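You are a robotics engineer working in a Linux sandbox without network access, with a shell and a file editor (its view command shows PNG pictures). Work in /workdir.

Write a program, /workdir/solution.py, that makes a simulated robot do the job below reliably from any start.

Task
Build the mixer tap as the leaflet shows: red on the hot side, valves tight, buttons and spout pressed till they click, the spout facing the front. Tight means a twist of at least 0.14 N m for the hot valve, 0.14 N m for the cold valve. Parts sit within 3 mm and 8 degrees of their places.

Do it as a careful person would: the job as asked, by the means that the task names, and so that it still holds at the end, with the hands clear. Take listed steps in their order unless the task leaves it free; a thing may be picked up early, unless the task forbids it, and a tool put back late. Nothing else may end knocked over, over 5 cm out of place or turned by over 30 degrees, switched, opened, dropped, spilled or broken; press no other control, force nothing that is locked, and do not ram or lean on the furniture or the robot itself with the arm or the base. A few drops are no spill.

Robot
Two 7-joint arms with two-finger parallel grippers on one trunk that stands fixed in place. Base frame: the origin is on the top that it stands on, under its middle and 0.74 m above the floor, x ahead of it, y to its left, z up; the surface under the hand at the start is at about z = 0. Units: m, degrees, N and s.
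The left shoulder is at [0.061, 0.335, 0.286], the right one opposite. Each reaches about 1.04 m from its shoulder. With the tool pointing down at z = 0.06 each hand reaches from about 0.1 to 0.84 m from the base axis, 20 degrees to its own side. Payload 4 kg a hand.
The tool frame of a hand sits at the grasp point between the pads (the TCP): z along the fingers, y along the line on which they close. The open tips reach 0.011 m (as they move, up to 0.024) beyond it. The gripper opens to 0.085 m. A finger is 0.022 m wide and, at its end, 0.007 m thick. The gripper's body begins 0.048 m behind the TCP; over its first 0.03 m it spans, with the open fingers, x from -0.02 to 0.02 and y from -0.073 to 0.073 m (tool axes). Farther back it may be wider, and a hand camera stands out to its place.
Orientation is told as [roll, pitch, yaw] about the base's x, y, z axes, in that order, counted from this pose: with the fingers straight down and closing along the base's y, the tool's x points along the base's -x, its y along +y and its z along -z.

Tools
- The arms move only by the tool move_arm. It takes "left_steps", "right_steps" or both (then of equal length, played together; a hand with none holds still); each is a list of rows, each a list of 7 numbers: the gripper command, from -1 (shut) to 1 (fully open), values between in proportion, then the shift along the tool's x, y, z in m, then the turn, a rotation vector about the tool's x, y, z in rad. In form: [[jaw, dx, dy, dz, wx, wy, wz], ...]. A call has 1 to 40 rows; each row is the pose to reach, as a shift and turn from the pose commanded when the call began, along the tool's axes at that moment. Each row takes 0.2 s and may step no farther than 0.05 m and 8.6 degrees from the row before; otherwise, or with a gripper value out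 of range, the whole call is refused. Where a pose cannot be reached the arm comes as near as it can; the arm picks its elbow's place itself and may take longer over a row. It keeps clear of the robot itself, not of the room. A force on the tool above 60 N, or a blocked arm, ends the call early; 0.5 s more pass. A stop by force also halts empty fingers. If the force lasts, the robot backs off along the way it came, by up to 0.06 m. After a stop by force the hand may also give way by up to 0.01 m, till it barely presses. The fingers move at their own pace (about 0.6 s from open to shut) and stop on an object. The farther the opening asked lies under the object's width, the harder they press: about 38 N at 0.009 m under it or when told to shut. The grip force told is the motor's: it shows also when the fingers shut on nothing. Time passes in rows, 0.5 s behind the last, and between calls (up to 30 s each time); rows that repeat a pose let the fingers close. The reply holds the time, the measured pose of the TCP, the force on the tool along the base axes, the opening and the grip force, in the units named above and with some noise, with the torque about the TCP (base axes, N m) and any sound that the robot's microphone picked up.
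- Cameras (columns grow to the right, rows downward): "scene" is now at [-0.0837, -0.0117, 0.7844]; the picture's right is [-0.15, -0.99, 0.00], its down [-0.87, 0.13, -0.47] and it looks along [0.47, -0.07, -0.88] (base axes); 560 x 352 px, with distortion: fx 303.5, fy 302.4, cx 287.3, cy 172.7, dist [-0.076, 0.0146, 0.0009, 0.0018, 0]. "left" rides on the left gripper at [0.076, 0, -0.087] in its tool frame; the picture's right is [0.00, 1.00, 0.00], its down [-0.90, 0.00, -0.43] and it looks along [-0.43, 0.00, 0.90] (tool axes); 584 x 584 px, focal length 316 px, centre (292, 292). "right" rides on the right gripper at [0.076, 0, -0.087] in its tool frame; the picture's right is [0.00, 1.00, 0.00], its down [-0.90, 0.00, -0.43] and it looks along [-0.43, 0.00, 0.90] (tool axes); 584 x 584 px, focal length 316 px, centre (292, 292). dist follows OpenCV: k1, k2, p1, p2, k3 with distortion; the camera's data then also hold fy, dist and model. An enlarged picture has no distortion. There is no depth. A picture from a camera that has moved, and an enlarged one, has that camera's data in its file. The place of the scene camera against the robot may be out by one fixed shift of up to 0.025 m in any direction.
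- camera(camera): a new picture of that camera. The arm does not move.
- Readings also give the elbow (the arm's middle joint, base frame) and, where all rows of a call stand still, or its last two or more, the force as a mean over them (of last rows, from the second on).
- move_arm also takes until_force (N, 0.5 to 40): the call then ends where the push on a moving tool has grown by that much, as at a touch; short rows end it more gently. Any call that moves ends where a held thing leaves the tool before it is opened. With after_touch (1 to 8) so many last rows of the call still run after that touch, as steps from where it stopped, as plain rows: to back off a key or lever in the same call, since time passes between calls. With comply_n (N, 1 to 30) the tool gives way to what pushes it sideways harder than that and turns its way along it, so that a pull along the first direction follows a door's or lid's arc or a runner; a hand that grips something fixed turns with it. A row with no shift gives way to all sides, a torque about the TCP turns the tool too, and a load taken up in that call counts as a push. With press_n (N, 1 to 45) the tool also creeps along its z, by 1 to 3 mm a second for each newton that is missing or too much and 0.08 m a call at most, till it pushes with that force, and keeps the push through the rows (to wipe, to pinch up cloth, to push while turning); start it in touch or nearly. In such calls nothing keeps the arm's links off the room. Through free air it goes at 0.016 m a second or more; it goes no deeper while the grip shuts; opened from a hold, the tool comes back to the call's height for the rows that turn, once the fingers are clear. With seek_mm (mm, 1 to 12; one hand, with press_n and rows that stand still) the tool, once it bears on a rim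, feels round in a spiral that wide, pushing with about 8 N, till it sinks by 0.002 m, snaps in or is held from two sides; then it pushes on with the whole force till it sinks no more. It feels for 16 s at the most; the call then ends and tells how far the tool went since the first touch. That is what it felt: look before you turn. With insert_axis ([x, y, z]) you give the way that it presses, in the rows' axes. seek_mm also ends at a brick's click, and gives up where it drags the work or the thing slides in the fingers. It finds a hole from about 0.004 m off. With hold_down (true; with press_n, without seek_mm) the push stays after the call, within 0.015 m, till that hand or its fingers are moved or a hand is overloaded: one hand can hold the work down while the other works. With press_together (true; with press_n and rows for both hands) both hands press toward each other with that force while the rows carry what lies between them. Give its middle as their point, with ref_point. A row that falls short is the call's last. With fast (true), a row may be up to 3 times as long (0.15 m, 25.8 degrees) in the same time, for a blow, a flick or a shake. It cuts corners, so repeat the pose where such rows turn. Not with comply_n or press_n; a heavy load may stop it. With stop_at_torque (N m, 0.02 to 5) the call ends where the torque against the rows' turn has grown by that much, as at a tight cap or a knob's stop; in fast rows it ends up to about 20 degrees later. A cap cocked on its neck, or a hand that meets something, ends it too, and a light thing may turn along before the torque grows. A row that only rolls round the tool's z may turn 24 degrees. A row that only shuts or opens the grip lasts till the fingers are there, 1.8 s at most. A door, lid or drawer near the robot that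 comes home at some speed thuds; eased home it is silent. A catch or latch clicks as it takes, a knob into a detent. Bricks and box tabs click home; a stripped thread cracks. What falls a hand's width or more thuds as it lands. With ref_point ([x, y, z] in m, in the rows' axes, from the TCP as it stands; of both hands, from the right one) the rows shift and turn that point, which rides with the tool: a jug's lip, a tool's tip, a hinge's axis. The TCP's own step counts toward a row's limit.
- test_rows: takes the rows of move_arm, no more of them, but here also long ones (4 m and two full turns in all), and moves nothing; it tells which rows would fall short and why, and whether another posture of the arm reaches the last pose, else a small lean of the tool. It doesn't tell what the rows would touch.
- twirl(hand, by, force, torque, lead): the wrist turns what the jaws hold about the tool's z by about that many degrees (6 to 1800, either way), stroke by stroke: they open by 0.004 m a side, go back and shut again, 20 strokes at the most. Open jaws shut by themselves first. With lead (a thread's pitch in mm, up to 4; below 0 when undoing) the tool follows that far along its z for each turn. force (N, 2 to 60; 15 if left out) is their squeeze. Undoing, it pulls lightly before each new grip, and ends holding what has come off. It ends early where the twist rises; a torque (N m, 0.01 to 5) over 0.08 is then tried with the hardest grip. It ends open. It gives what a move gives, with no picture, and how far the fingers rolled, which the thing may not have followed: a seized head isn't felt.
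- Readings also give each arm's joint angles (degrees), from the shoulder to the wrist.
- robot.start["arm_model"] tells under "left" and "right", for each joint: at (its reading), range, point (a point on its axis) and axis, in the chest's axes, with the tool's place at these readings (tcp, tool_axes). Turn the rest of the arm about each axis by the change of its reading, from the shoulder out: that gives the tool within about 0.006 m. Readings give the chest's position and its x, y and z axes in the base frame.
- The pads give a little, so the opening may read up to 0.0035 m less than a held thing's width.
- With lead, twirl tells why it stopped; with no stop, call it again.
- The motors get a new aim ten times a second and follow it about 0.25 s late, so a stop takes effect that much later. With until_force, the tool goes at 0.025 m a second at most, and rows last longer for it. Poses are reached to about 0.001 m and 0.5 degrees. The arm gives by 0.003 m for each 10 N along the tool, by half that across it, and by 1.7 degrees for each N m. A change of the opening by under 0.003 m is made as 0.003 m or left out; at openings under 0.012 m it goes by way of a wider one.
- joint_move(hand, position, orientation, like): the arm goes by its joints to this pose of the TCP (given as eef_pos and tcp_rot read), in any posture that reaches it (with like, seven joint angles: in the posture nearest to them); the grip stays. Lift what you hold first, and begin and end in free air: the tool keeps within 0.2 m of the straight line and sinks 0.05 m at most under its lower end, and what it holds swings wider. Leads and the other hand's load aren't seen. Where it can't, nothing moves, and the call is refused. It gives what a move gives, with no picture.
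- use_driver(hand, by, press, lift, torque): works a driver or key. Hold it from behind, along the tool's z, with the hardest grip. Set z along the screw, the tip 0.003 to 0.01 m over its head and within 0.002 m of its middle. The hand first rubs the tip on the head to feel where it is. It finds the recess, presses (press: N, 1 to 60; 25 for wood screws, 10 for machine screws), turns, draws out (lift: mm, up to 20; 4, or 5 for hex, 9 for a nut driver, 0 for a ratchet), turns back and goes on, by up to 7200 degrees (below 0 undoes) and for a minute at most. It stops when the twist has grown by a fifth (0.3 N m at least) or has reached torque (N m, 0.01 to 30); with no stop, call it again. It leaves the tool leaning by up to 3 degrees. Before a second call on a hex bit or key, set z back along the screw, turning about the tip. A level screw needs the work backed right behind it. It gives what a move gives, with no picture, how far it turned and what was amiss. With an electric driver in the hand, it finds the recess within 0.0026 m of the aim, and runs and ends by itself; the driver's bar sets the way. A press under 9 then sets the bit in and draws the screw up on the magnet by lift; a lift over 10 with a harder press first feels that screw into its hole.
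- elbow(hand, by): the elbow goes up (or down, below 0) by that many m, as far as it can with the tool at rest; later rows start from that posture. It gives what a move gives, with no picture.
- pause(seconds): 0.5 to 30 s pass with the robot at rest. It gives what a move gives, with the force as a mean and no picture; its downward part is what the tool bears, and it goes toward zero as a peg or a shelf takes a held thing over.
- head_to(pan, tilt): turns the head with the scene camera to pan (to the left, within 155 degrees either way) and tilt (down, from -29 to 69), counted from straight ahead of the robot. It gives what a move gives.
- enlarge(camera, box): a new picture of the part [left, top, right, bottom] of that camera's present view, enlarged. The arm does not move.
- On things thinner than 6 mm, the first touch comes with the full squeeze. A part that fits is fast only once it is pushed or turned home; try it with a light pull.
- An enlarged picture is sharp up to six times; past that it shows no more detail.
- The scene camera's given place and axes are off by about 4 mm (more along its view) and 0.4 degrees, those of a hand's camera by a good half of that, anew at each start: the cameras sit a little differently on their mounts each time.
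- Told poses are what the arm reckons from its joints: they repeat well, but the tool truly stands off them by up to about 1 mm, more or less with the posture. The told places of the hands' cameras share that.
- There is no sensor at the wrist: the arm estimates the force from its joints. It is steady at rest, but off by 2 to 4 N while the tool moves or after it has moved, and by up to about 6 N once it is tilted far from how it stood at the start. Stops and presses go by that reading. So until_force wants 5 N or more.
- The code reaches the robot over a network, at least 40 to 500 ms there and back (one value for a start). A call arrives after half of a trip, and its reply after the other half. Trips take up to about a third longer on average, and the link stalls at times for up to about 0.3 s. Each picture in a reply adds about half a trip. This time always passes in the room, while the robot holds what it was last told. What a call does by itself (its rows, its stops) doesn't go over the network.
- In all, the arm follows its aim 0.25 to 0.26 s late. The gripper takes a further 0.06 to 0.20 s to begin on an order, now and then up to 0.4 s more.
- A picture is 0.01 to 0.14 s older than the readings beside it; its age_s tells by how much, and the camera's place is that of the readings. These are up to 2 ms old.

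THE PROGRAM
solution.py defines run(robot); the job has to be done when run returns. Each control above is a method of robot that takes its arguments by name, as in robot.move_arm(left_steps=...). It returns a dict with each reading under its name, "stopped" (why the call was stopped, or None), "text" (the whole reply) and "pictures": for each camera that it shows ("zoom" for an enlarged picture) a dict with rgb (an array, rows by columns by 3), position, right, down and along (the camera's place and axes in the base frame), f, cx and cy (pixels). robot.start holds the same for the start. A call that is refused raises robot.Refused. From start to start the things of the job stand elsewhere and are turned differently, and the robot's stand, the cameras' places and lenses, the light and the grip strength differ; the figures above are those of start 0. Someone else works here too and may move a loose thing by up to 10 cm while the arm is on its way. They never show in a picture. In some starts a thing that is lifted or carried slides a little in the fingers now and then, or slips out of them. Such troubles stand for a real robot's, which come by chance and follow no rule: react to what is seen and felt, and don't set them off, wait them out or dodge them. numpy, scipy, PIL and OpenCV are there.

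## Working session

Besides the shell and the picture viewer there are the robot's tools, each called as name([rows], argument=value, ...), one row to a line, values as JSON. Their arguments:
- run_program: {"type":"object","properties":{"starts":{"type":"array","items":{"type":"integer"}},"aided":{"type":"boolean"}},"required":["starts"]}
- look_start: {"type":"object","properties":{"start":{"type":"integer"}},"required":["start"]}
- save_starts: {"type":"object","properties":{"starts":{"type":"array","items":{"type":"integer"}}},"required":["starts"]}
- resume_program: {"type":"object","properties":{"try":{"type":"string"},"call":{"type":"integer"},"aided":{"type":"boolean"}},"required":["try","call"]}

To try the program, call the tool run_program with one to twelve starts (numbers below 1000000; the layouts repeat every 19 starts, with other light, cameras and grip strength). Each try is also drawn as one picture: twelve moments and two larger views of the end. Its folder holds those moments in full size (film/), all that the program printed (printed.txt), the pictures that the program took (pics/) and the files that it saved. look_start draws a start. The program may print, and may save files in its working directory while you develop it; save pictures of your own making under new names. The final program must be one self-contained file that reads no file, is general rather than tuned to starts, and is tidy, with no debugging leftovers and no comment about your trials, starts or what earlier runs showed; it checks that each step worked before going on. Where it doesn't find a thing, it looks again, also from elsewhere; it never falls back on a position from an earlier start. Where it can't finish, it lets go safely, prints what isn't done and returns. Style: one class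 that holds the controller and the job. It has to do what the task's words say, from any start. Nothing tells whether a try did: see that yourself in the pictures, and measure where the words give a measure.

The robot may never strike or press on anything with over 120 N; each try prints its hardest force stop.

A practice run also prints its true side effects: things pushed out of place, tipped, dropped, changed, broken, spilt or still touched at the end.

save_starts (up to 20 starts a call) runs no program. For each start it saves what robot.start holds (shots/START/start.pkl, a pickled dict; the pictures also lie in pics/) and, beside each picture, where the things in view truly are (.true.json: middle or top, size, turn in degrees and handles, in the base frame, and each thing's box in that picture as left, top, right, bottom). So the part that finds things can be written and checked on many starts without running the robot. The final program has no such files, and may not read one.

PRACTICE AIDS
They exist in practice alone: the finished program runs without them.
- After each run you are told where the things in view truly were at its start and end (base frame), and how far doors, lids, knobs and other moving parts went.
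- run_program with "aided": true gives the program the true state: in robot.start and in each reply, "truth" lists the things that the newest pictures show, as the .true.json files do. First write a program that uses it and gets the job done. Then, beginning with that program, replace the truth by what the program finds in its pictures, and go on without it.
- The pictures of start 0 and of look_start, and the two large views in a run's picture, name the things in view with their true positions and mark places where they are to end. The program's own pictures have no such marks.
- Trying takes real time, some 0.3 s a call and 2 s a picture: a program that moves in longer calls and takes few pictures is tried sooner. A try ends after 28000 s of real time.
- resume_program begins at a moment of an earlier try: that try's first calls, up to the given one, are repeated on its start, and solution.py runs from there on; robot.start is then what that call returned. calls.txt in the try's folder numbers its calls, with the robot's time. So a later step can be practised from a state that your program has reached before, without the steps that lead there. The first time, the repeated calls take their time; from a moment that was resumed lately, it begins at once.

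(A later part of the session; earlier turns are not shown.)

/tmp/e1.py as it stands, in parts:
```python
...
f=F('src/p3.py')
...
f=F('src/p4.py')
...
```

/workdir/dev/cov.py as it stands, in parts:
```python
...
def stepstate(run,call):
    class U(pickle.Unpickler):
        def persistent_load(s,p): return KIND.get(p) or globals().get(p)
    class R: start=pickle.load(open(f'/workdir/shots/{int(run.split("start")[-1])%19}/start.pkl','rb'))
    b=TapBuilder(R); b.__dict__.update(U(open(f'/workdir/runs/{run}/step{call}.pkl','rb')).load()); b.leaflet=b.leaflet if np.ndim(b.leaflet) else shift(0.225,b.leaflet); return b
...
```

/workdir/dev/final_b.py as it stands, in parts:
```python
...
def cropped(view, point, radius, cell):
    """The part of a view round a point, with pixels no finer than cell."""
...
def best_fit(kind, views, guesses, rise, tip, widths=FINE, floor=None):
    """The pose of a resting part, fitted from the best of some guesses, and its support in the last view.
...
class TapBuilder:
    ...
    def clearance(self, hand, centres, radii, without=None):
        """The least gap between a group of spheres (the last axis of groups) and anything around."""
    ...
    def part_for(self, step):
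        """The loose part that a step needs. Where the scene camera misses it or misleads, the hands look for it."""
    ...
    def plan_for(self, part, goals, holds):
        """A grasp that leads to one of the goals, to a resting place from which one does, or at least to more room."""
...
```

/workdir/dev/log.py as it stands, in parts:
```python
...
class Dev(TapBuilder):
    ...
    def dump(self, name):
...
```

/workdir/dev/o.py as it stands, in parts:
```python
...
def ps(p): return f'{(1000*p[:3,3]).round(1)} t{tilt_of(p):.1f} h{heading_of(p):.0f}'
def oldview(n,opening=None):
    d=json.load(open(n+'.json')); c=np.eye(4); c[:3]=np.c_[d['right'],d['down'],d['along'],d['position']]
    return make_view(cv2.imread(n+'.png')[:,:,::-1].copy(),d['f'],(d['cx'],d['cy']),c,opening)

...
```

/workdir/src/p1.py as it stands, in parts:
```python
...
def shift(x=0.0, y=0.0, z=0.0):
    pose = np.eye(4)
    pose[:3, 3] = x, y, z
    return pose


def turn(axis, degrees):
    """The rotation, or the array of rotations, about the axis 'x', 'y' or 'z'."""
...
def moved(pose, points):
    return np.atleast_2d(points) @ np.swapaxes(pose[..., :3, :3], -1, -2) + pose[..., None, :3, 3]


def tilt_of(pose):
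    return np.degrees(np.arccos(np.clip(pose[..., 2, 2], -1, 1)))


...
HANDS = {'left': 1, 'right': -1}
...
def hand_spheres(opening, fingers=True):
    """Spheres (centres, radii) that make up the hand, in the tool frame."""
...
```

View /workdir/v/m3021.png

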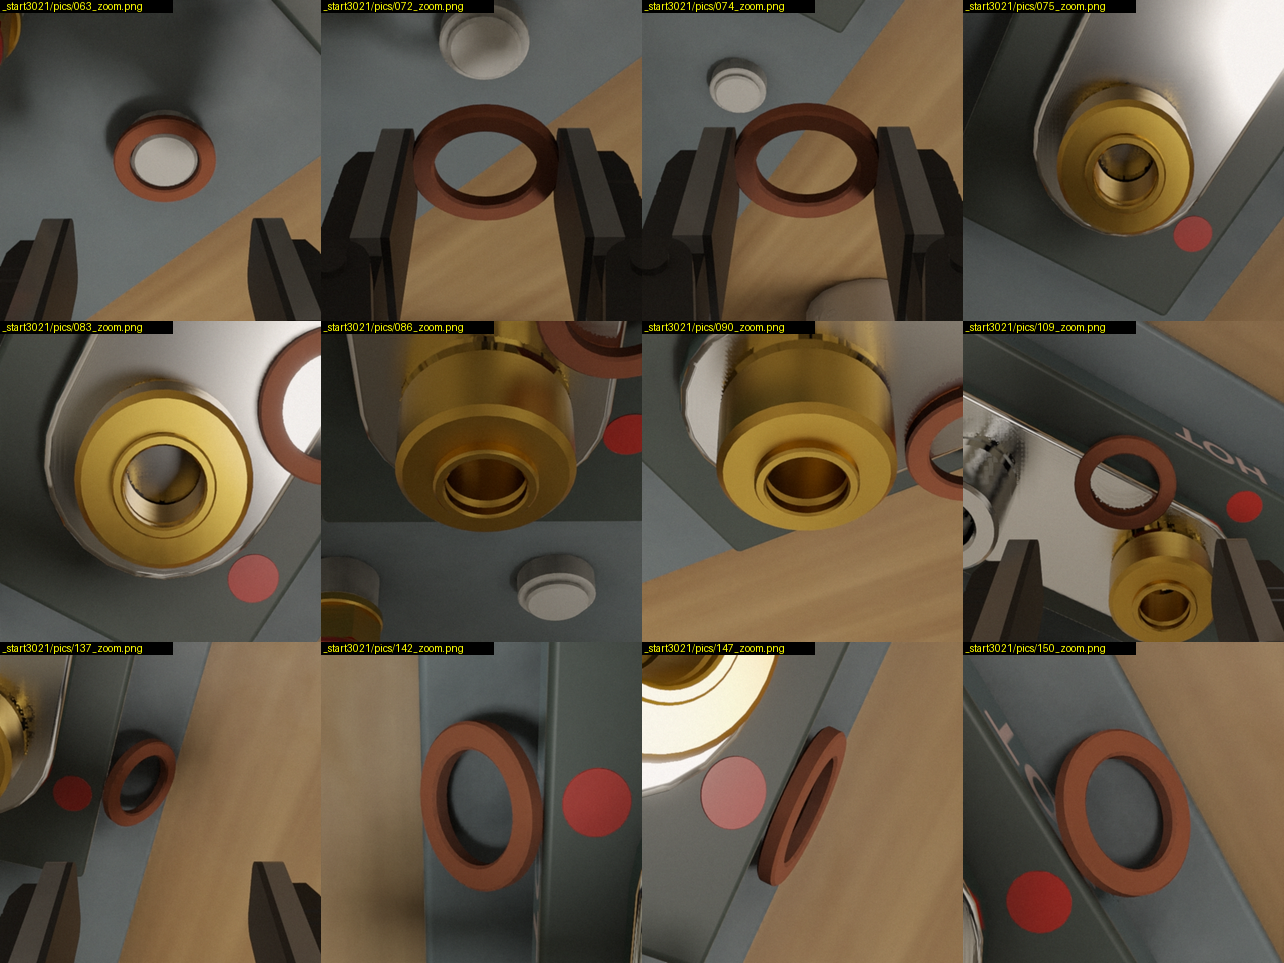

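```bash
cd /workdir && cat dev/cov.py; cat dev/o.py; cat dev/e1.py | head -30; cat dev/ed.py
```

```text
exec(open('/workdir/dev/o.py').read())
import collections
def stepstate(run,call):
    class U(pickle.Unpickler):
        def persistent_load(s,p): return KIND.get(p) or globals().get(p)
    class R: start=pickle.load(open(f'/workdir/shots/{int(run.split("start")[-1])%19}/start.pkl','rb'))
    b=TapBuilder(R); b.__dict__.update(U(open(f'/workdir/runs/{run}/step{call}.pkl','rb')).load()); b.leaflet=b.leaflet if np.ndim(b.leaflet) else shift(0.225,b.leaflet); return b
TILTS={'washer':[0,90],'valve':[72,90,108],'cover':[0,90,180],'handle':[0,180],'button':[0,90,180],'ring':[0,180],'spout':[90]}
def cases(name,n,seed):
    rng=np.random.default_rng(seed); S=[]
    for s in (2,3,10,13,14,15):
        for f in glob.glob(f'/workdir/runs/020_start{s}/step*.pkl'):
            b=stepstate(f'020_start{s}',int(f.split('step')[-1][:-4])); st=[x for x in b.steps if not x.done][0]
            if st.kind.name==name and not st.part and any(p.kind is st.kind and not p.step for p in b.parts): S.append((f'020_start{s}',int(f.split('step')[-1][:-4])))
    S.sort()
    while n:
        b=stepstate(*S[rng.integers(len(S))]); st=[x for x in b.steps if not x.done][0]; b.lost_track=False; st.tries=1
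        for h in HANDS: b.readings[h+'_joint angles']=b.rest_joints[h]
        p=b.part_for(st); k=p.kind; a=middle_of(k,p.pose); z=(b.bench@st.place)[:3,3]
        at=a+(z-a)*rng.uniform(0,0.8)+rng.normal(0,0.04,3); t=rng.choice(TILTS[name])
        P=shift(at[0],at[1],0.1)@turn('z',rng.uniform(0,360))@turn('y',t)@turn('z',rng.choice(k.spins) if name=='spout' else rng.uniform(0,360))@shift(*-k.shape.middle)
        h=moved(P,k.shape.hull); fl=b.floor(h)
        if np.ptp(fl)>0 or fl.max()>0.013: continue
        P=shift(z=fl.max()-h[:,2].min())@P
        if b.clearance('left',moved(P,k.shape.hull)+[0,0,0.0005],0,p)<0: continue
        p.pose=P; p.views={'left':[]}; n-=1
        yield b,st,p,t
if __name__=='__main__':
  for name in sys.argv[2:]:
    C=collections.Counter(); T=[]
    for b,st,p,t in cases(name,int(sys.argv[1]),1):
        t0=time.time(); plan=b.plan_for(p,st.goals,p.kind.grips); T.append(time.time()-t0)
        r='none' if not plan else 'direct' if plan.goals is st.goals else f'via{tilt_of(plan.goals[0]):.0f}'
        C[int(t),r]+=1
        if not plan: print('   ',name,t,(1000*moved(inv(b.bench),middle_of(p.kind,p.pose))[0]).round())
    print(name,sorted(C.items()),'time mean %.1f max %.1f'%(np.mean(T),max(T)),flush=True)
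# offline helpers
import sys, pickle, glob, json, time, os
sys.path.insert(0,'/workdir'); sys.path.insert(0,'/workdir/dev')
exec(''.join(open(f'/workdir/src/p{i}.py').read() for i in (1,2,3,4,5)))
from mont import mont
from tr import things as true_things
np.set_printoptions(precision=2, suppress=True, linewidth=200)
KIND={k.name:k for k in KINDS}
class Run:
    def __init__(s,d):
        s.d=d if d.startswith('/') else '/workdir/runs/'+d; s.log=pickle.load(open(s.d+'/log.pkl','rb')); s.files=sorted(glob.glob(s.d+'/pics/*_zoom.png'),key=lambda n:int(n.split('/')[-1].split('_')[0]))[-len(s.log['views']):]
        s.start=int(s.d.split('start')[-1]); s.V=s.log['views']; assert len(s.files)==len(s.V),(len(s.files),len(s.V))
    def view(s,i):
        m=s.V[i]; return make_view(cv2.imread(s.files[i])[:,:,::-1].copy(),m['focal'],m['centre'],m['camera'],m['opening'])
    def searches(s): return [e for e in s.log['events'] if e[0]=='search']
    def mosaic(s,k=0):
        e=s.searches()[k]; i=e[1]; j=i
        while s.V[j-1]['name']=='scene' and s.V[j-1]['who']!='overview' and s.V[j-1]['focal']>500: j-=1
        return stitched([s.view(n) for n in range(j,i)]) if j<i else s.view(i-1)
    def builder(s,k=0):
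        class R: start=pickle.load(open(f'/workdir/shots/{s.start%19}/start.pkl','rb'))
        b=TapBuilder(R); e=s.searches()[k]; b.bench,b.leaflet=e[2],(e[3] if np.ndim(e[3]) else shift(0.225,e[3]))
        b.parts=[Record(kind=KIND[n],pose=p,step=1,tint=None) for n,p in e[4]]; return b
def draw(view,shape,pose,img=None,col=(0,255,0),s=1):
    img=(cv2.resize(view.rgb[...,:3],None,fx=s,fy=s,interpolation=cv2.INTER_CUBIC) if s!=1 else view.rgb[...,:3].copy()) if img is None else img
    L=outline(shape,view,inv(view.camera)@pose)
    for (u,v),w in zip(L.pixel*s,L.weight): cv2.circle(img,(int(u*16-8),int(v*16-8)),12,col,-1,cv2.LINE_AA,4)
    return img
def save(img,n): cv2.imwrite('/workdir/v/'+n+'.png',img[:,:,::-1])
def ps(p): return f'{(1000*p[:3,3]).round(1)} t{tilt_of(p):.1f} h{heading_of(p):.0f}'
def oldview(n,opening=None):
    d=json.load(open(n+'.json')); c=np.eye(4); c[:3]=np.c_[d['right'],d['down'],d['along'],d['position']]
    return make_view(cv2.imread(n+'.png')[:,:,::-1].copy(),d['f'],(d['cx'],d['cy']),c,opening)

def state(run,call):
    class U(pickle.Unpickler):
        def persistent_load(s,p): return KIND.get(p) or globals().get(p)
    class R: start=pickle.load(open(f'/workdir/shots/{int(run.split("start")[-1])%19}/start.pkl','rb'))
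    b=TapBuilder(R); b.__dict__.update(U(open(f'/workdir/runs/{run}/state{call}.pkl','rb')).load()); b.leaflet=b.leaflet if np.ndim(b.leaflet) else shift(0.225,b.leaflet); return b
from ed import F
f=F('src/p3.py')
f.cut('''              rough_grips=[grip for width, about in''','''

def leaflet_in''','''              rough_grips=[grip for _, bend in (ARC[2], ARC[4], ARC[7])
                           for grip in grips(21, 0, (7, 4), (50, 65, 90), (-90, 90), about=bend)])]
''')
f.save()
class F:
    def __init__(s,p): s.p='/workdir/'+p; s.s=open(s.p).read()
    def sub(s,a,b):
        assert a in s.s,a
        s.s=s.s.replace(a,b); return s
    def cut(s,a,b,new):
        i=s.s.index(a); j=s.s.index(b,i) if b else len(s.s); s.s=s.s[:i]+new+s.s[j:]; return s
    def save(s): open(s.p,'w').write(s.s)
```

```bash
cd /workdir && cat src/p4.py
```

```text
# ----------------------------------------------------------------------------------- the job

TOUCH = 7            # N of push that count as a touch
TIGHT = 0.3          # N m: well over the twist asked for, as the wrist feels it only roughly
THREAD_PITCH = 1.5   # mm
GAPS = (0.009, 0.004)  # by how much the fingers open wider than a part, with room and without
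HOVER = 0.14         # the height at which a part waits over its place
NUDGE = 0.04         # how far a part is pushed where there is no room to grasp it
CONVINCING = 0.42    # support from which a part counts as seen
CLEAR = 0.05         # evidence from which a part counts as found, rather than as a faint lead
TRIES = 14           # how often a step is taken up before the job is left undone


class TapBuilder:
    """Drives the two arms and the cameras, and builds the tap with them."""

    def __init__(self, robot):
        self.robot = robot
        self.readings = robot.start
        self.lenses = robot.start['pictures']
        self.mounts = {camera: HERE for camera in ('scene', *HANDS)}
        self.drift = {hand: np.zeros(3) for hand in HANDS}
        self.jaws = {hand: FULLY_OPEN for hand in HANDS}
        self.parked = set()
        self.rest_joints = {}
        self.trail = []
        self.hand = 'left'
        self.stand_off = 0
        self.held = None
        self.slipped = None
        self.clicked = False
        self.bench = None
        self.bench_for = {}
        self.leaflet = None
        self.hot_side = None
        self.parts = []
        self.false_leads = []
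        self.lost_track = True

    # ---- controls and readings

    def call(self, control, **arguments):
        reply = getattr(self.robot, control)(**arguments)
        self.readings = {**self.readings, **reply}
        sounds = [line for line in reply['text'].splitlines() if line.startswith('heard')]
        self.clicked |= any('snap' in sound or 'click' in sound for sound in sounds)
        if self.held and ('left the tool' in (reply['stopped'] or '') or self.opening() < 0.003):
            self.held.part.pose = self.tool() @ self.held.in_hand
            self.slipped, self.held, self.lost_track = self.held.part, None, True
            raise RuntimeError('it slipped out of the fingers')
        return reply

    def tool(self, hand=None):
        """A hand's pose, reckoned so that it agrees with the told place of its camera."""
        hand = hand or self.hand
        pose = shift(*self.readings[hand + '_eef_pos'] + self.drift[hand])
        pose[:3, :3] = Rotation.from_euler('xyz', self.readings[hand + '_tcp_rot'], degrees=True).as_matrix()
        return pose @ DOWN

    def joints(self, hand=None):
        return np.array(self.readings[(hand or self.hand) + '_joint angles'], float)

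    def opening(self, hand=None):
        return self.readings[(hand or self.hand) + '_opening']

    def play(self, steps, wider=0, **options):
        """Moves the working hand through these shifts and turns. Tells why it stopped, if it did."""
        jaws = np.clip(2 * (np.full(len(steps), self.jaws[self.hand]) + wider) / FULLY_OPEN - 1, -1, 1)
        self.parked.discard(self.hand)
        return self.call('move_arm', **{self.hand + '_steps': np.c_[jaws, steps].tolist()}, **options)['stopped']

    def set_jaws(self, opening):
        if abs(opening - self.jaws[self.hand]) > 0.001:
            self.jaws[self.hand] = opening
            self.play(np.zeros((1, 6)))

    def close_on(self, width):
        """Shuts the fingers by small steps, as a blow would tilt a part. Tells whether they hold this width."""
        openings = [*np.arange(self.jaws[self.hand] - 0.0031, max(width - 0.011, 0.012), -0.0031), 0]
        self.jaws[self.hand] = 0.0
        self.play(np.zeros((len(openings), 6)), np.array(openings))
        return abs(self.opening() - width) < 0.005

    def slide(self, goal, stride=0.03, rest=0, **options):
        """Moves the tool straight to a pose. Tells why it stopped, if it did."""
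        way = as_step(inv(self.tool()) @ goal)
        count = int(min(max(norm(way[:3]) / stride, np.degrees(norm(way[3:])) / 7) + 1, 38))
        stopped = self.play([way * min(k / count, 1) for k in range(1, count + rest + 1)], **options)
        if not options and (stopped or apart(self.tool(), goal)[0] > 0.012):
            raise RuntimeError(f'the arm did not get there ({stopped})')
        return stopped

    def feel(self, goal, force=TOUCH):
        """Creeps to a pose, or as far as a touch. Tells whether it touched."""
        return bool(self.slide(goal, 0.003, until_force=force))

    def creep_up(self, goal, backward, distances):
        """Creeps toward a pose by stages, each of which takes out the error of the last. Tells whether it touched."""
        return any(self.feel(shift(*distance * np.array(backward)) @ goal) for distance in distances)

    # ---- keeping clear of things

    def floor(self, points):
        """The height of what lies under these points: table, board or tap body."""
        local = moved(inv(self.bench), points)[..., None, :2]
        return ((abs(local - BLOCKS[:, :2]) < BLOCKS[:, 2:4]).all(-1) * BLOCKS[:, 4]).max(-1)

    def things(self, without=None):
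        """Cylinders round the posts of the bench and round the parts."""
        return np.concatenate([moved_cylinders(self.bench, POSTS)]
                              + [solids_of(part) for part in self.parts if part is not without])

    def clearance(self, hand, centres, radii, without=None):
        """The least gap between a group of spheres (the last axis of groups) and anything around."""
        other = 'left' if hand == 'right' else 'right'
        posture = self.joints(other) if hand == self.hand else self.rest_joints[other]
        cylinders = np.r_[TRUNK, arm_cylinders(other, posture)]
        gaps = np.minimum(centres[..., 2], SURE_WIDTH - abs(centres[..., 1]))
        if self.bench is not None:
            cylinders = np.r_[cylinders, self.things(without)]
            x, y, z = np.moveaxis(moved(inv(self.bench @ self.leaflet), centres), -1, 0)
            leaflet = np.max([z * np.cos(LEAFLET_SLOPE) - (x + 0.008) * np.sin(LEAFLET_SLOPE), z - LEAFLET_TOP,
                              abs(y) - LEAFLET_WIDTH / 2 - 0.02], 0)
            x, y, z = np.moveaxis(moved(inv(self.bench), centres), -1, 0)
            blocks = [np.maximum(np.maximum(abs(x - bx) - dx, abs(y - by) - dy), z - top)
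                      for bx, by, dx, dy, top in BLOCKS]
            gaps = np.min([z, SIDE_WALL - 0.01 - abs(y), BACK_WALL - 0.01 - x, leaflet, *blocks], 0)
        points = centres.reshape(-1, 3)
        ends = cylinders[:, :6].reshape(-1, 2, 3)
        near = ((ends.min(1) < points.max(0) + 0.18) & (ends.max(1) > points.min(0) - 0.18)).all(1)
        return (np.minimum(gaps, cylinder_gaps(centres, cylinders[near])) - radii).min(-1)

    def headroom(self, part, pose):
        """How far a part has to rise from this pose to be clear above its neighbours."""
        hull, things = moved(pose, part.kind.shape.hull), self.things(part)
        near = norm(things[:, None, 3:5] - hull[:, :2], axis=2).min(1) < 0.05 + things[:, 6]
        return max(np.max(things[near][:, [2, 5]], initial=0) - hull[:, 2].min() + 0.02, 0.04)

    def workable(self, hand, stations, without=None, least=0.0001):
        """Which of several courses the hand can follow, each through (tool poses, opening) stations.

        Gives the indices of these courses, and for each its joint angles at the first station and
        their strain, posture by posture.
        """
        index = np.flatnonzero(stations[0][0][:, 2, 2] < 0.1)
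        for tools, opening in stations[::-1]:
            if len(index):
                centres, radii = hand_spheres(opening)
                index = index[self.clearance(hand, moved(tools[index], centres), radii, without) > least]
        if not len(index):
            return index, np.zeros((0, 7)), np.zeros(0)
        joints, strain = map(np.array, zip(*(postures(hand, tools[index]) for tools, _ in stations)))
        strain = np.where(abs(joints - joints[0])[..., 4:].max((0, -1)) < 75, strain.max(0), np.inf)
        course, posture = np.nonzero(np.isfinite(strain))
        if len(course):
            free = self.clearance(hand, *arm_spheres(hand, joints[:, course, posture][[0, -1]])).min(0) > 0
            course, posture = course[free], posture[free]
        return index[course], joints[0, course, posture], strain[course, posture]

    def gaps_on(self, path):
        """The clearance of the working hand with its load, and that of its arm, along a path of joint angles."""
        tools = links(self.hand, path)[3]
        error = (self.tool() - links(self.hand, self.joints())[3])[:3, 3]
        tools[:, :3, 3] += np.outer(np.maximum(1 - abs(path - self.joints()).max(1) / 40, 0), error)
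        centres, radii = hand_spheres(self.opening())
        if self.held:
            load = moved(self.held.in_hand, self.held.part.kind.shape.hull)
            centres, radii = np.r_[centres, load], np.r_[radii, np.full(len(load), 0.003)]
        return np.array([self.clearance(self.hand, moved(tools, centres), radii, self.held and self.held.part),
                         self.clearance(self.hand, *arm_spheres(self.hand, path)) + 0.015])

    def is_free(self, route):
        """Whether a route through these joint angles keeps well clear, or else about as clear as its ends are."""
        gaps = self.gaps_on(path_through(route))
        return (gaps.T >= np.minimum(gaps[:, [0, -1]].min(1) - 0.003, 0.015)).all()

    def detour_to(self, goal):
        """A free route that is found by growing trees of moves from both ends till they meet, or None."""
        ends, chance = np.array([self.joints(), goal]), np.random.default_rng(int(self.readings['clock']))
        end_gaps = self.gaps_on(ends)[..., None] - 0.003

        def free_stretch(a, b):
            path = path_through([a, b])
            need = np.minimum((end_gaps + 0.0004 * abs(path - ends[:, None]).max(2)).min(1), 0.015)
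            blocked = (self.gaps_on(path) < need).any(0) | (links(self.hand, path)[3][:, 2, 3] > 0.55)
            return path[max(blocked.argmax() - 2, 0)] if blocked.any() else b

        trees = [[[end]] for end in ends]
        for attempt in range(300):
            aim = np.clip(chance.normal(ends[attempt % 2], [25, 20, 25, 20, 70, 50, 70]), JOINT_LOW + 8, JOINT_HIGH - 8)
            for tree in trees[::(-1) ** attempt]:
                branch = min(tree, key=lambda branch: norm((branch[-1] - aim) * [3, 3, 2, 2, 1, 1, 0.5]))
                aim = free_stretch(branch[-1], aim)
                tree.append([*branch, aim])
            if np.array_equal(trees[0][-1][-1], trees[1][-1][-1]):
                route, ahead = [ends[0]], [*trees[0][-1][1:], *trees[1][-1][-2::-1]]
                while ahead:
                    skip = max(i for i, node in enumerate(ahead) if not i or free_stretch(route[-1], node) is node)
                    route, ahead = [*route, ahead[skip]], ahead[skip + 1:]
                return route
        return None

    def routes_to(self, goal):
        """Routes from the present joint angles to others: straight, raised at the ends, drawn in, or swung up."""
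        def nearest(tool, joints):
            options, strain = (a[0] for a in postures(self.hand, tool[None]))
            cost = abs(options - joints).max(1) + 0.2 * strain
            return [options[cost.argmin()]] if np.isfinite(cost.min()) else []

        def raised(joints, rise):
            return nearest(shift(z=rise) @ links(self.hand, joints)[3], joints) if rise else []

        start = self.joints()
        for first, last in sorted(product((0, 0.05, 0.1, 0.18), repeat=2), key=lambda r: sum(r) + 0.1 * all(r)):
            yield [start, *raised(start, first), *raised(goal, last), goal]
        for inward in (0.08, 0.16):
            yield [start, *nearest(shift(y=-inward * HANDS[self.hand]) @ self.tool(), start), goal]
        for swing, rise in product((15, 30, 45), (0, 0.08)):
            first, last = [start, *raised(start, rise)], [*raised(goal, rise), goal]
            yield [*first, first[-1] - swing * np.eye(7)[1], last[0] - swing * np.eye(7)[1], *last]
        yield [start, *raised(start, 0.1), *nearest(self.rest_pose(), goal), *raised(goal, 0.1), goal]

    def travel(self, tools, joints, costs):
        """Takes the working hand through free air to the handiest of some poses, each with its posture and cost.

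        Gives the index of that pose.
        """
        order = np.argsort(abs(joints - self.joints()).max(1) + costs)
        for devious, i in [*product([False], order[:16]), *product([True], order[:3])]:
            distance, angle = apart(self.tool(), tools[i])
            if distance < 0.02 and angle < 15 and abs(joints[i] - self.joints()).max() < 30:
                self.slide(tools[i], rest=1)
                return i
            routes = filter(self.is_free, self.routes_to(joints[i]))
            route = self.detour_to(joints[i]) if devious else next(routes, None)
            if route and all(map(self.swing, route[:-2], route[1:])) and self.swing(*route[-2:], tools[i]):
                self.trail += route[:-1]
                return i
        raise RuntimeError('there is no free way for the arm')

    def swing(self, start, end, tool=None):
        """Moves the arm from some joint angles to others, or exactly to their tool pose. Tells whether it got there.

        A sweep that strays far from the straight line, or that is refused, is made in halves.
        """
        path, sweep = links(self.hand, np.linspace(start, end, 13))[3], abs(end - start).max()
        strays = path[:, :3, 3] - np.linspace(*path[[0, -1], :3, 3], len(path))
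        if sweep < 110 and norm(strays, axis=1).max() < 0.17 and path[:, 2, 3].min() > min(path[[0, -1], 2, 3]) - 0.04:
            pose = path[-1] if tool is None else tool
            orientation = Rotation.from_matrix((pose @ DOWN)[:3, :3]).as_euler('xyz', degrees=True)
            self.parked.discard(self.hand)
            with suppress(self.robot.Refused):
                reply = self.call('joint_move', hand=self.hand, position=(pose[:3, 3] - self.drift[self.hand]).tolist(),
                                  orientation=orientation.tolist(), like=end.tolist())
                if reply['stopped']:
                    raise RuntimeError(reply['stopped'])
                return True
        halfway = (start + end) / 2
        return sweep > 20 and self.swing(start, halfway) and self.swing(halfway, end, tool)

    def reach(self, tools, costs=0):
        """Travels to the handiest of these tool poses."""
        index, joints, strain = self.workable(self.hand, [(tools, self.opening())], self.held and self.held.part)
        if not len(index):
            raise RuntimeError('that is out of reach')
        self.travel(tools[index], joints, strain + (np.zeros(len(tools)) + costs)[index])

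    def rest_pose(self):
        side = HANDS[self.hand]
        return shift(0.38, 0.36 * side, 0.36) @ turn('z', 90 * side) @ DOWN

    def park(self, *hands):
        """Takes these hands out of the way. An arm that finds no way there first goes back the way it came."""
        for self.hand in sorted(set(hands) - self.parked, key=lambda hand: hand != self.hand):
            while self.hand not in self.parked:
                try:
                    self.reach(self.rest_pose()[None])
                    self.parked.add(self.hand)
                except RuntimeError:
                    if not self.trail or not self.swing(self.joints(), self.trail.pop()):
                        raise
            self.rest_joints[self.hand], self.trail = self.joints(), []

    def work_with(self, hand):
        self.park(*set(HANDS) - {hand})
        self.hand = hand
        self.bench = self.bench_for.get(hand, self.bench)

    def hand_near(self, point):
        return 'left' if point[1] > self.bench[1, 3] / 2 else 'right'

    # ---- looking

    def enlarged(self, camera, box):
        picture = self.call('enlarge', camera=camera, box=[int(edge) for edge in box])['pictures']['zoom']
        told = np.eye(4)
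        told[:3] = np.c_[picture['right'], picture['down'], picture['along'], picture['position']]
        if camera in HANDS:
            self.drift[camera] += (told - self.tool(camera) @ HAND_CAMERA)[:3, 3]
        return make_view(picture['rgb'], picture['f'], (picture['cx'], picture['cy']), told @ self.mounts[camera],
                         self.opening(camera) if camera in HANDS else None)

    def overview(self):
        return self.enlarged('scene', (0, 0, *self.lenses['scene']['rgb'].shape[1::-1]))

    def scene_view(self, points):
        """A sharp view from the head of all that lies between these points."""
        corners, size = project(self.overview(), points), np.array(self.lenses['scene']['rgb'].shape[1::-1])
        tile = size // 4
        first = np.clip(corners.min(0), 0, size - tile)
        last = np.clip(corners.max(0) - tile, first, size - tile)
        counts = np.ceil((last - first) / (tile - 12)).astype(int) + 1
        return stitched([self.enlarged('scene', (x, y, x + tile[0], y + tile[1]))
                         for x, y in product(*(np.linspace(*span).astype(int) for span in zip(first, last, counts)))])

    def box_round(self, point, radius):
        """The box in the working hand's picture round a point, or None if it is not well in view."""
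        lens = self.lenses[self.hand]
        view = make_view(None, lens['f'], (lens['cx'], lens['cy']), self.tool() @ HAND_CAMERA)
        middle, size = project(view, point), min(lens['rgb'].shape[:2])
        half = int(np.clip(1.15 * radius * magnification(view, point), size / 12 + 1, size / 2))
        if (abs(middle - size / 2) > 0.45 * size).any():
            return None
        middle = np.clip(middle, half, size - half).astype(int)
        return np.r_[middle - half, middle + half]

    def close_up(self, point, radius):
        box = self.box_round(point, radius)
        if box is None:
            raise RuntimeError('it is out of the picture')
        return self.enlarged(self.hand, box)

    def aim_at(self, point, radius, earlier=()):
        """Brings the hand camera to bear on a point, from another side than the earlier views."""
        ray = np.array([-0.22, 0, 0.975])
        tools, costs = [], []
        for yaw, pitch, roll, far in product(range(0, 360, 30), (-35, 0, 25), (-30, 0, 30), (0, 0.07)):
            tool = turn('z', yaw) @ turn('y', pitch) @ turn('x', roll) @ DOWN
            sight = tool[:3, :3] @ ray
            tool[:3, 3] = point - (0.14 + 1.4 * radius + far) * sight - tool[:3, :3] @ HAND_CAMERA[:3, 3]
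            alike = max([sight @ unit(point - view.camera[:3, 3]) for view in earlier], default=0)
            tools.append(tool)
            costs.append(0.8 * (abs(pitch) + abs(roll)) + 400 * far + 2000 * max(alike - 0.87, 0))
        self.reach(np.array(tools), costs)
        self.call('pause', seconds=0.5)

    # ---- finding the bench

    def find_bench(self):
        """Finds the board, the body and the leaflet roughly, with the scene camera."""
        self.mounts['scene'] = HERE
        self.park(*HANDS)
        self.call('head_to', pan=0, tilt=62)
        self.call('pause', seconds=0.5)
        view = self.overview()
        cell = 0.005
        grid = np.moveaxis(np.mgrid[-0.05:0.8:cell, -0.7:0.7:cell, 0.012:0.013][..., 0], 0, -1)
        wood = is_wood(sample(view.rgb, project(view, grid))).astype(float)
        inner, outer = (ndimage.uniform_filter(wood, (np.add(BOARD_SIZE, rim) / cell).astype(int)) for rim in (0, 0.06))
        x, y, _ = grid[np.unravel_index((outer - inner).argmax(), wood.shape)]
        guesses = shift(x, y) @ turn('z', np.arange(-20, 21, 2)) @ shift(-BOARD_MIDDLE)
        poses, scores = slide_over(BENCH, view, guesses, 0.04)
        pose, (seen,) = fit(BENCH, [view], poses[scores.argmax()], [0.02] * 3 + [0.003, 0.003, 0.03], (8, 5, 3, 2))
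        if seen < 0.3:
            raise RuntimeError('the board is not to be seen')
        near = self.scene_view(moved(pose, 1.4 * BODY.hull))
        pose, _ = fit(BENCH, [view, near], pose, [0.002] * 3 + [0.003] * 3, FINE[:3])
        self.bench, self.leaflet = shift(*pose[:2, 3]) @ turn('z', heading_of(pose)), leaflet_in(view, pose)
        return view, pose

    def calibrate(self, hand):
        """Finds how this hand's camera sits on its mount, and the body as this arm reckons it."""
        self.work_with(hand)
        side, views = HANDS[hand], []
        self.mounts[hand] = HERE
        for y, z, yaw in ((0.06, 0.25, 90), (0.05, 0.16, 15), (0.07, 0.16, 165), (0, 0.25, 165)):
            self.reach((self.bench @ shift(0, side * y, z) @ turn('z', side * yaw) @ DOWN)[None])
            self.call('pause', seconds=0.5)
            middle = moved(self.bench, np.array([0, side * 0.035, 0.065]))[0]
            views.append(self.close_up(middle, 0.075 if views else 0.12))
            if len(views) == 1:
                (pose,), _ = slide_over(BODY, cropped(views[0], middle, 0.16, 0.001), self.bench[None], 0.04)
                self.bench, _ = fit(BODY, views, pose, [0.005, 0.005, 1e-4, 1e-5, 1e-5, 0.01], (3, 2, 1))

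        def seen_pose(x, view):
            return inv(view.camera @ as_pose(x)) @ self.bench @ as_pose(np.r_[x[6:9], 0, 0, x[9]])

        spread = [0.003] * 3 + [0.005] * 3 + [0.004, 0.004, 0.0005, 0.01]
        x = align(BODY, views, seen_pose, spread, (3, 2, 1.5, 1, 0.6, 0.4))
        if min(support(BODY, view, seen_pose(x, view)) for view in views) < CONVINCING:
            raise RuntimeError('the tap body is not to be seen clearly')
        self.mounts[hand] = as_pose(x)
        self.bench = self.bench_for[hand] = self.bench @ as_pose(np.r_[x[6:9], 0, 0, x[9]])
        hues = [hue_at(view, moved(self.bench, DOTS[side])) for view in views]
        if any(hues):
            self.hot_side = side if hues.count('red') > hues.count('blue') else -side

    def get_bearings(self):
        view, bench_in_view = self.find_bench()
        for hand in ('right', 'left'):
            self.calibrate(hand)
        if self.hot_side is None:
            raise RuntimeError('the red and blue dots are not to be seen')
        self.mounts['scene'] = inv(view.camera) @ self.bench @ inv(bench_in_view) @ view.camera
```

```bash
cd /workdir && ls runs/020_start*/ -d | tr '\n' ' '; python3 - <<'E'
print(3021%19)
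E
cat > dev/w1.py <<'E'
exec(open('/workdir/dev/cov.py').read().split("if __name__")[0])
import itertools
P='/workdir/runs/032_start3021/pics/'
for s in (0,1,2,3,4,5,10,13,14,15):
    fs=sorted(glob.glob(f'/workdir/runs/020_start{s}/step*.pkl'),key=lambda f:int(f.split('step')[-1][:-4]))
    if fs:
        b=stepstate(f'020_start{s}',int(fs[0].split('step')[-1][:-4])); print(s,fs[0][-12:],ps(b.bench))
E
export OPENBLAS_NUM_THREADS=1; python3 dev/w1.py; sed -n 1,206p src/p1.py | grep -n "def hand_spheres" -A32
```

```text
runs/020_start10/ runs/020_start13/ runs/020_start14/ runs/020_start15/ runs/020_start17/ runs/020_start18/ runs/020_start2/ runs/020_start3/ runs/020_start4/ runs/020_start5/ runs/020_start6/ runs/020_start7/ 0
2 2/step33.pkl [313.8  89.2  -0.1] t0.0 h-0
3 3/step34.pkl [316.2  89.7  -0.1] t0.0 h0
4 4/step34.pkl [264.2  -9.6   0.1] t0.0 h-0
5 5/step33.pkl [314.4  40.7  -0. ] t0.0 h0
10 0/step36.pkl [266.2 -11.6   0. ] t0.0 h0
13 3/step34.pkl [314.2  40.7  -0.2] t0.0 h0
14 4/step33.pkl [314.9  39.1  -0. ] t0.0 h-0
15 5/step33.pkl [315.5  89.5   0.1] t0.0 h0
175:def hand_spheres(opening, fingers=True):
176-    """Spheres (centres, radii) that make up the hand, in the tool frame."""
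177-    half, tip = 500 * opening, 1000 * tip_reach(opening)
178-    balls = [(0, 0, -z, 50) for z in (180, 220, 265, 310)] + [(0, 0, -105, 43), (0, 0, -140, 45)]
179-    balls += [(0, y, -68, 21) for y in (-22, 0, 22)] + [(55, y, -145, 27) for y in (-25, 0, 25)]
180-    balls += [(78, 0, -95, 24), (48, 0, -110, 24), (-40, 0, -90, 22)]
181-    for x, side in product((-7, 7), (-1, 1)):
182-        balls += [(x, side * (48 + half / 4), -62, 16), (x, side * (34 + half * 0.6), -44, 13),
183-                  (x, side * (half + 16), tip - 50, 12)]
184-    if fingers:
185-        for x, side in product((-1, 0, 1), (-1, 1)):
186-            balls += [(11 * x, side * (half + y), tip, 0) for y in (0, 7)]
187-            balls += [((11 - r) * x, side * (half + r), tip - back, r)
188-                      for back, r in ((4, 3.5), (11, 4), (19, 5), (28, 6.5), (38, 8.5))]
189-    balls = np.array(balls) / 1000
190-    return balls[:, :3], balls[:, 3]
191-
192-
193-def behind_fingers(points, opening):
194-    """Which of these points, in the hand camera's frame, the fingers hide."""
195-    half, tip = opening / 2, tip_reach(opening)
196-    eye = HAND_CAMERA[:3, 3]
197-    rays = points @ HAND_CAMERA[:3, :3].T + 1e-9
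198-    rays[:, 1] = abs(rays[:, 1])
199-    hidden = np.zeros(len(points), bool)
200-    for low, high in (((-0.012, half - 0.0005, tip - 0.04), (0.012, half + 0.011, tip + 0.001)),
201-                      ((-0.021, half - 0.004, -0.07), (0.021, half + 0.035, tip - 0.036)),
202-                      ((-0.021, -0.001, -0.1), (0.021, 0.075, -0.046))):
203-        a, b = (low - eye) / rays, (high - eye) / rays
204-        hidden |= np.minimum(a, b).max(1) < np.minimum(np.maximum(a, b).min(1), 1.02)
205-    return hidden
206-
```

```bash
cd /workdir && cat > dev/w1.py <<'E'
exec(open('/workdir/dev/cov.py').read().split("if __name__")[0])
P='/workdir/runs/032_start3021/pics/'
b=stepstate('020_start4',34); st=[x for x in b.steps if not x.done][0]; b.lost_track=False; st.tries=1
for h in HANDS: b.readings[h+'_joint angles']=b.rest_joints[h]
p=b.part_for(st); k=p.kind
b.bench=shift(0.265,-0.01)
for ids in ((137,142,147,150),(174,179,183),(207,212,216),(240,245,249),(273,278,282)):
    views=[oldview(P+f'{i:03d}_zoom',0.085) for i in ids]
    c=np.array([0.207,0.077,0.025])
    views=[cropped(v,c,0.035,0.0002) for v in views]
    G=[shift(*c)@turn('z',h)@turn('y',-t)@shift(z=-0.002) for h in (-20,0,20) for t in (30,45,60)]
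    pose,seen=best_fit(k,views[1:],G,0.004,0.2,floor=b.floor)
    print(ids,ps(pose),pose[:3,2],seen)
    p.pose=pose; p.views={'left':[]}
    t0=time.time(); plan=b.plan_for(p,st.goals,k.grips); print('plan',plan and (plan.cost,plan.hand,plan.goals is st.goals),time.time()-t0)
    h=moved(pose,k.shape.hull); print('hull',1000*h.min(0),1000*h.max(0), 'gap',1000*b.clearance('left',h,0,p))
    best=[]
    spun=pose@turn('z',np.arange(0,360,15))
    for gi,g in enumerate(k.grips+k.rough_grips):
        T=spun@g.tool
        cen,rad=hand_spheres(g.width+0.004)
        cl=b.clearance('left',moved(T,cen),rad,p); cl[T[:,2,2]>0.1]=-1
        best.append((round(1000*cl.max(),1),gi,g.cost,round(180-tilt_of(T[cl.argmax()]))))
    print(sorted(best)[::-1][:8])
pickle.dump(pose,open('/workdir/dev/w1.pkl','wb'))
E
export OPENBLAS_NUM_THREADS=1; python3 dev/w1.py; grep -n "def postures" -A28 src/p1.py; grep -n "TRUNK" src/p1.py
```

```text
130:def postures(hand, tools):
131-    """For each tool pose, the joint angles of several postures and their strain (inf: no reach)."""
132-    tools = mirrored(hand, tools)[:, None]
133-    x, y, z = np.moveaxis(tools[..., :3, 3] - WRIST_TO_TCP * tools[..., :3, 2] - SHOULDER, -1, 0)
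134-    cosine = (x * x + y * y + z * z - UPPER_ARM ** 2 - FOREARM ** 2) / (2 * UPPER_ARM * FOREARM)
135-    bend = np.arccos(np.clip(cosine, -1, 1))
136-    lead = np.arctan2(FOREARM * np.sin(bend), UPPER_ARM + FOREARM * np.cos(bend))
137-    upper = (turn('z', np.degrees(np.arctan2(y, x))) @ turn('y', np.degrees(np.arctan2(np.hypot(x, y), z)))
138-             @ turn('z', SWIVELS) @ turn('y', -np.degrees(lead)))
139-    bend = np.degrees(bend) + 0 * SWIVELS
140-    shoulder = zyz_angles(upper)
141-    shoulder = np.where(abs(shoulder[..., 2:]) > 90, shoulder * [1, -1, 1] + [180, 0, 180], shoulder)
142-    wrist = zyz_angles(np.swapaxes(upper @ turn('y', bend), -1, -2) @ tools) - [0, 0, 180]
143-    joints = np.concatenate([shoulder * [-1, 1, 1], bend[..., None], wrist], -1)
144-    joints = wrapped(np.concatenate([joints, joints * [1, 1, 1, 1, 1, -1, 1] + [0, 0, 0, 0, 180, 0, 180]], 1))
145-    room = np.minimum(joints - JOINT_LOW, JOINT_HIGH - joints)
146-    strain = (0.4 * abs(np.tile(SWIVELS, 2)) + np.maximum([20, 20, 20, 5, 50, 15, 20] - room, 0).sum(-1)
147-              + 2 * np.maximum(18 - abs(joints[..., 5]), 0))
148-    return joints, np.where(room.min(-1) > 0, strain, np.inf)
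149-
150-
151-def path_through(route):
152-    """Joint angles in small steps through those of a route."""
153-    return np.concatenate([np.linspace(a, b, int(abs(b - a).max() / 3) + 2) for a, b in zip(route, route[1:])])
154-
155-
156-def arm_spheres(hand, joints):
157-    """Spheres (centres, radii) round the upper arm and the forearm."""
158-    shoulder, elbow = links(hand, joints)[:2]
105:TRUNK = np.array([[0, 0, 0, -0.05, 0, 0.85, 0.07],Traceback (most recent call last):
  File "/workdir/dev/w1.py", line 5, in <module>
    p=b.part_for(st); k=p.kind
  File "<string>", line 1326, in part_for
  File "<string>", line 1311, in survey
  File "<string>", line 1108, in park
  File "<string>", line 1097, in reach
  File "<string>", line 1067, in travel
  File "<string>", line 1083, in swing
AttributeError: type object 'R' has no attribute 'Refused'
```

```bash
cd /workdir && ls runs/020_start4/step* | sort -V | head -5; sed -i "s/^p=b.part_for(st); k=p.kind/print([q.kind.name for q in b.parts]); p=[q for q in b.parts if q.kind.name=='washer' and not q.step][0]; k=p.kind/; s/^b=stepstate('020_start4',34)/b=stepstate('020_start4',sorted(int(f.split('step')[-1][:-4]) for f in glob.glob('\/workdir\/runs\/020_start4\/step*.pkl'))[1])/" dev/w1.py; export OPENBLAS_NUM_THREADS=1; python3 dev/w1.py; sed -n 100,112p src/p1.py
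```

```text
runs/020_start4/step34.pkl
runs/020_start4/step56.pkl
runs/020_start4/step88.pkl
runs/020_start4/step111.pkl
runs/020_start4/step143.pkl
['spout', 'valve', 'valve', 'cover', 'washer', 'washer', 'ring', 'cover', 'button', 'handle', 'button', 'handle']
(137, 142, 147, 150) [208.4  79.   24.9] t47.9 h14 [-0.74 -0.01  0.67] 0.8568666798506003
plan (np.float64(228.91937027330079), 'right', True) 1.5158824920654297
hull [194.43  62.04  12.74] [219.37  96.01  39.8 ] gap 0.6259059003855677
[(np.float64(7.9), 56, 116.0, 16), (np.float64(7.9), 7, 116.0, 16), (np.float64(7.8), 53, 91.0, 16), (np.float64(7.8), 4, 91.0, 16), (np.float64(7.4), 50, 66.0, 16), (np.float64(7.4), 1, 66.0, 16), (np.float64(2.2), 54, 98.0, 16), (np.float64(2.2), 6, 98.0, 16)]
(174, 179, 183) [207.8  79.3  33.7] t49.2 h0 [-0.76 -0.01  0.65] 0.7540246539131437
plan (np.float64(196.7029429557431), 'right', True) 2.1916842460632324
hull [194.14  62.29  21.28] [218.5   96.26  48.77] gap 4.74848766545987
[(np.float64(8.7), 56, 116.0, 17), (np.float64(8.7), 7, 116.0, 17), (np.float64(8.5), 53, 91.0, 17), (np.float64(8.5), 4, 91.0, 17), (np.float64(8.2), 50, 66.0, 17), (np.float64(8.2), 1, 66.0, 17), (np.float64(6.9), 54, 98.0, 33), (np.float64(6.9), 45, 80.0, 37)]
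(207, 212, 216) [207.8  79.2  32.3] t48.8 h12 [-0.75 -0.01  0.66] 0.7773758886512947
plan (np.float64(196.32949534405554), 'right', True) 1.4362123012542725
hull [194.03  62.15  19.93] [218.6   96.12  47.3 ] gap 4.363920689184217
[(np.float64(8.0), 56, 116.0, 17), (np.float64(8.0), 7, 116.0, 17), (np.float64(7.8), 53, 91.0, 17), (np.float64(7.8), 4, 91.0, 17), (np.float64(7.6), 50, 66.0, 17), (np.float64(7.6), 1, 66.0, 17), (np.float64(6.3), 47, 98.0, 36), (np.float64(6.3), 16, 98.0, 36)]
(240, 245, 249) [207.5  79.3  33.6] t49.2 h0 [-0.76 -0.01  0.65] 0.7428754620462485
plan (np.float64(196.72562777398315), 'right', True) 1.4575231075286865
hull [193.8   62.27  21.18] [218.16  96.23  48.67] gap 4.779901944634638
[(np.float64(9.0), 56, 116.0, 17), (np.float64(9.0), 7, 116.0, 17), (np.float64(8.8), 53, 91.0, 17), (np.float64(8.8), 4, 91.0, 17), (np.float64(8.6), 50, 66.0, 17), (np.float64(8.6), 1, 66.0, 17), (np.float64(7.0), 46, 98.0, 37), (np.float64(7.0), 17, 98.0, 37)]
(273, 278, 282) [207.7  79.5  32.9] t48.7 h0 [-0.75 -0.01  0.66] 0.8082566307696148
plan (np.float64(196.6187627495047), 'right', True) 1.4764506816864014
hull [193.95  62.51  20.56] [218.49  96.48  47.9 ] gap 4.231372356146082
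[(np.float64(8.7), 56, 116.0, 17), (np.float64(8.7), 7, 116.0, 17), (np.float64(8.5), 53, 91.0, 17), (np.float64(8.5), 4, 91.0, 17), (np.float64(8.3), 50, 66.0, 17), (np.float64(8.3), 1, 66.0, 17), (np.float64(6.6), 46, 98.0, 37), (np.float64(6.6), 17, 98.0, 37)]
JOINT_LOW = np.array([-160, -115, -160, 20, -160, -108, -163])
JOINT_HIGH = np.array([160, 115, 160, 139, 160, 108, 163])
SWIVELS = np.array([0, -15, 15, -32, 32, -55, 55])
FULLY_OPEN = 0.085
HAND_CAMERA = shift(0.0758, 0, -0.0866) @ turn('y', -25.51) @ turn('z', 90)
TRUNK = np.array([[0, 0, 0, -0.05, 0, 0.85, 0.07],
                  [0.06, 0.33, 0, 0.06, 0.33, 0.34, 0.06],
                  [0.06, -0.33, 0, 0.06, -0.33, 0.34, 0.06]])


def mirrored(hand, pose):
    """The right arm is the mirror image of the left one."""
    mirror = np.diag([1.0, HANDS[hand], 1.0, 1.0])
```

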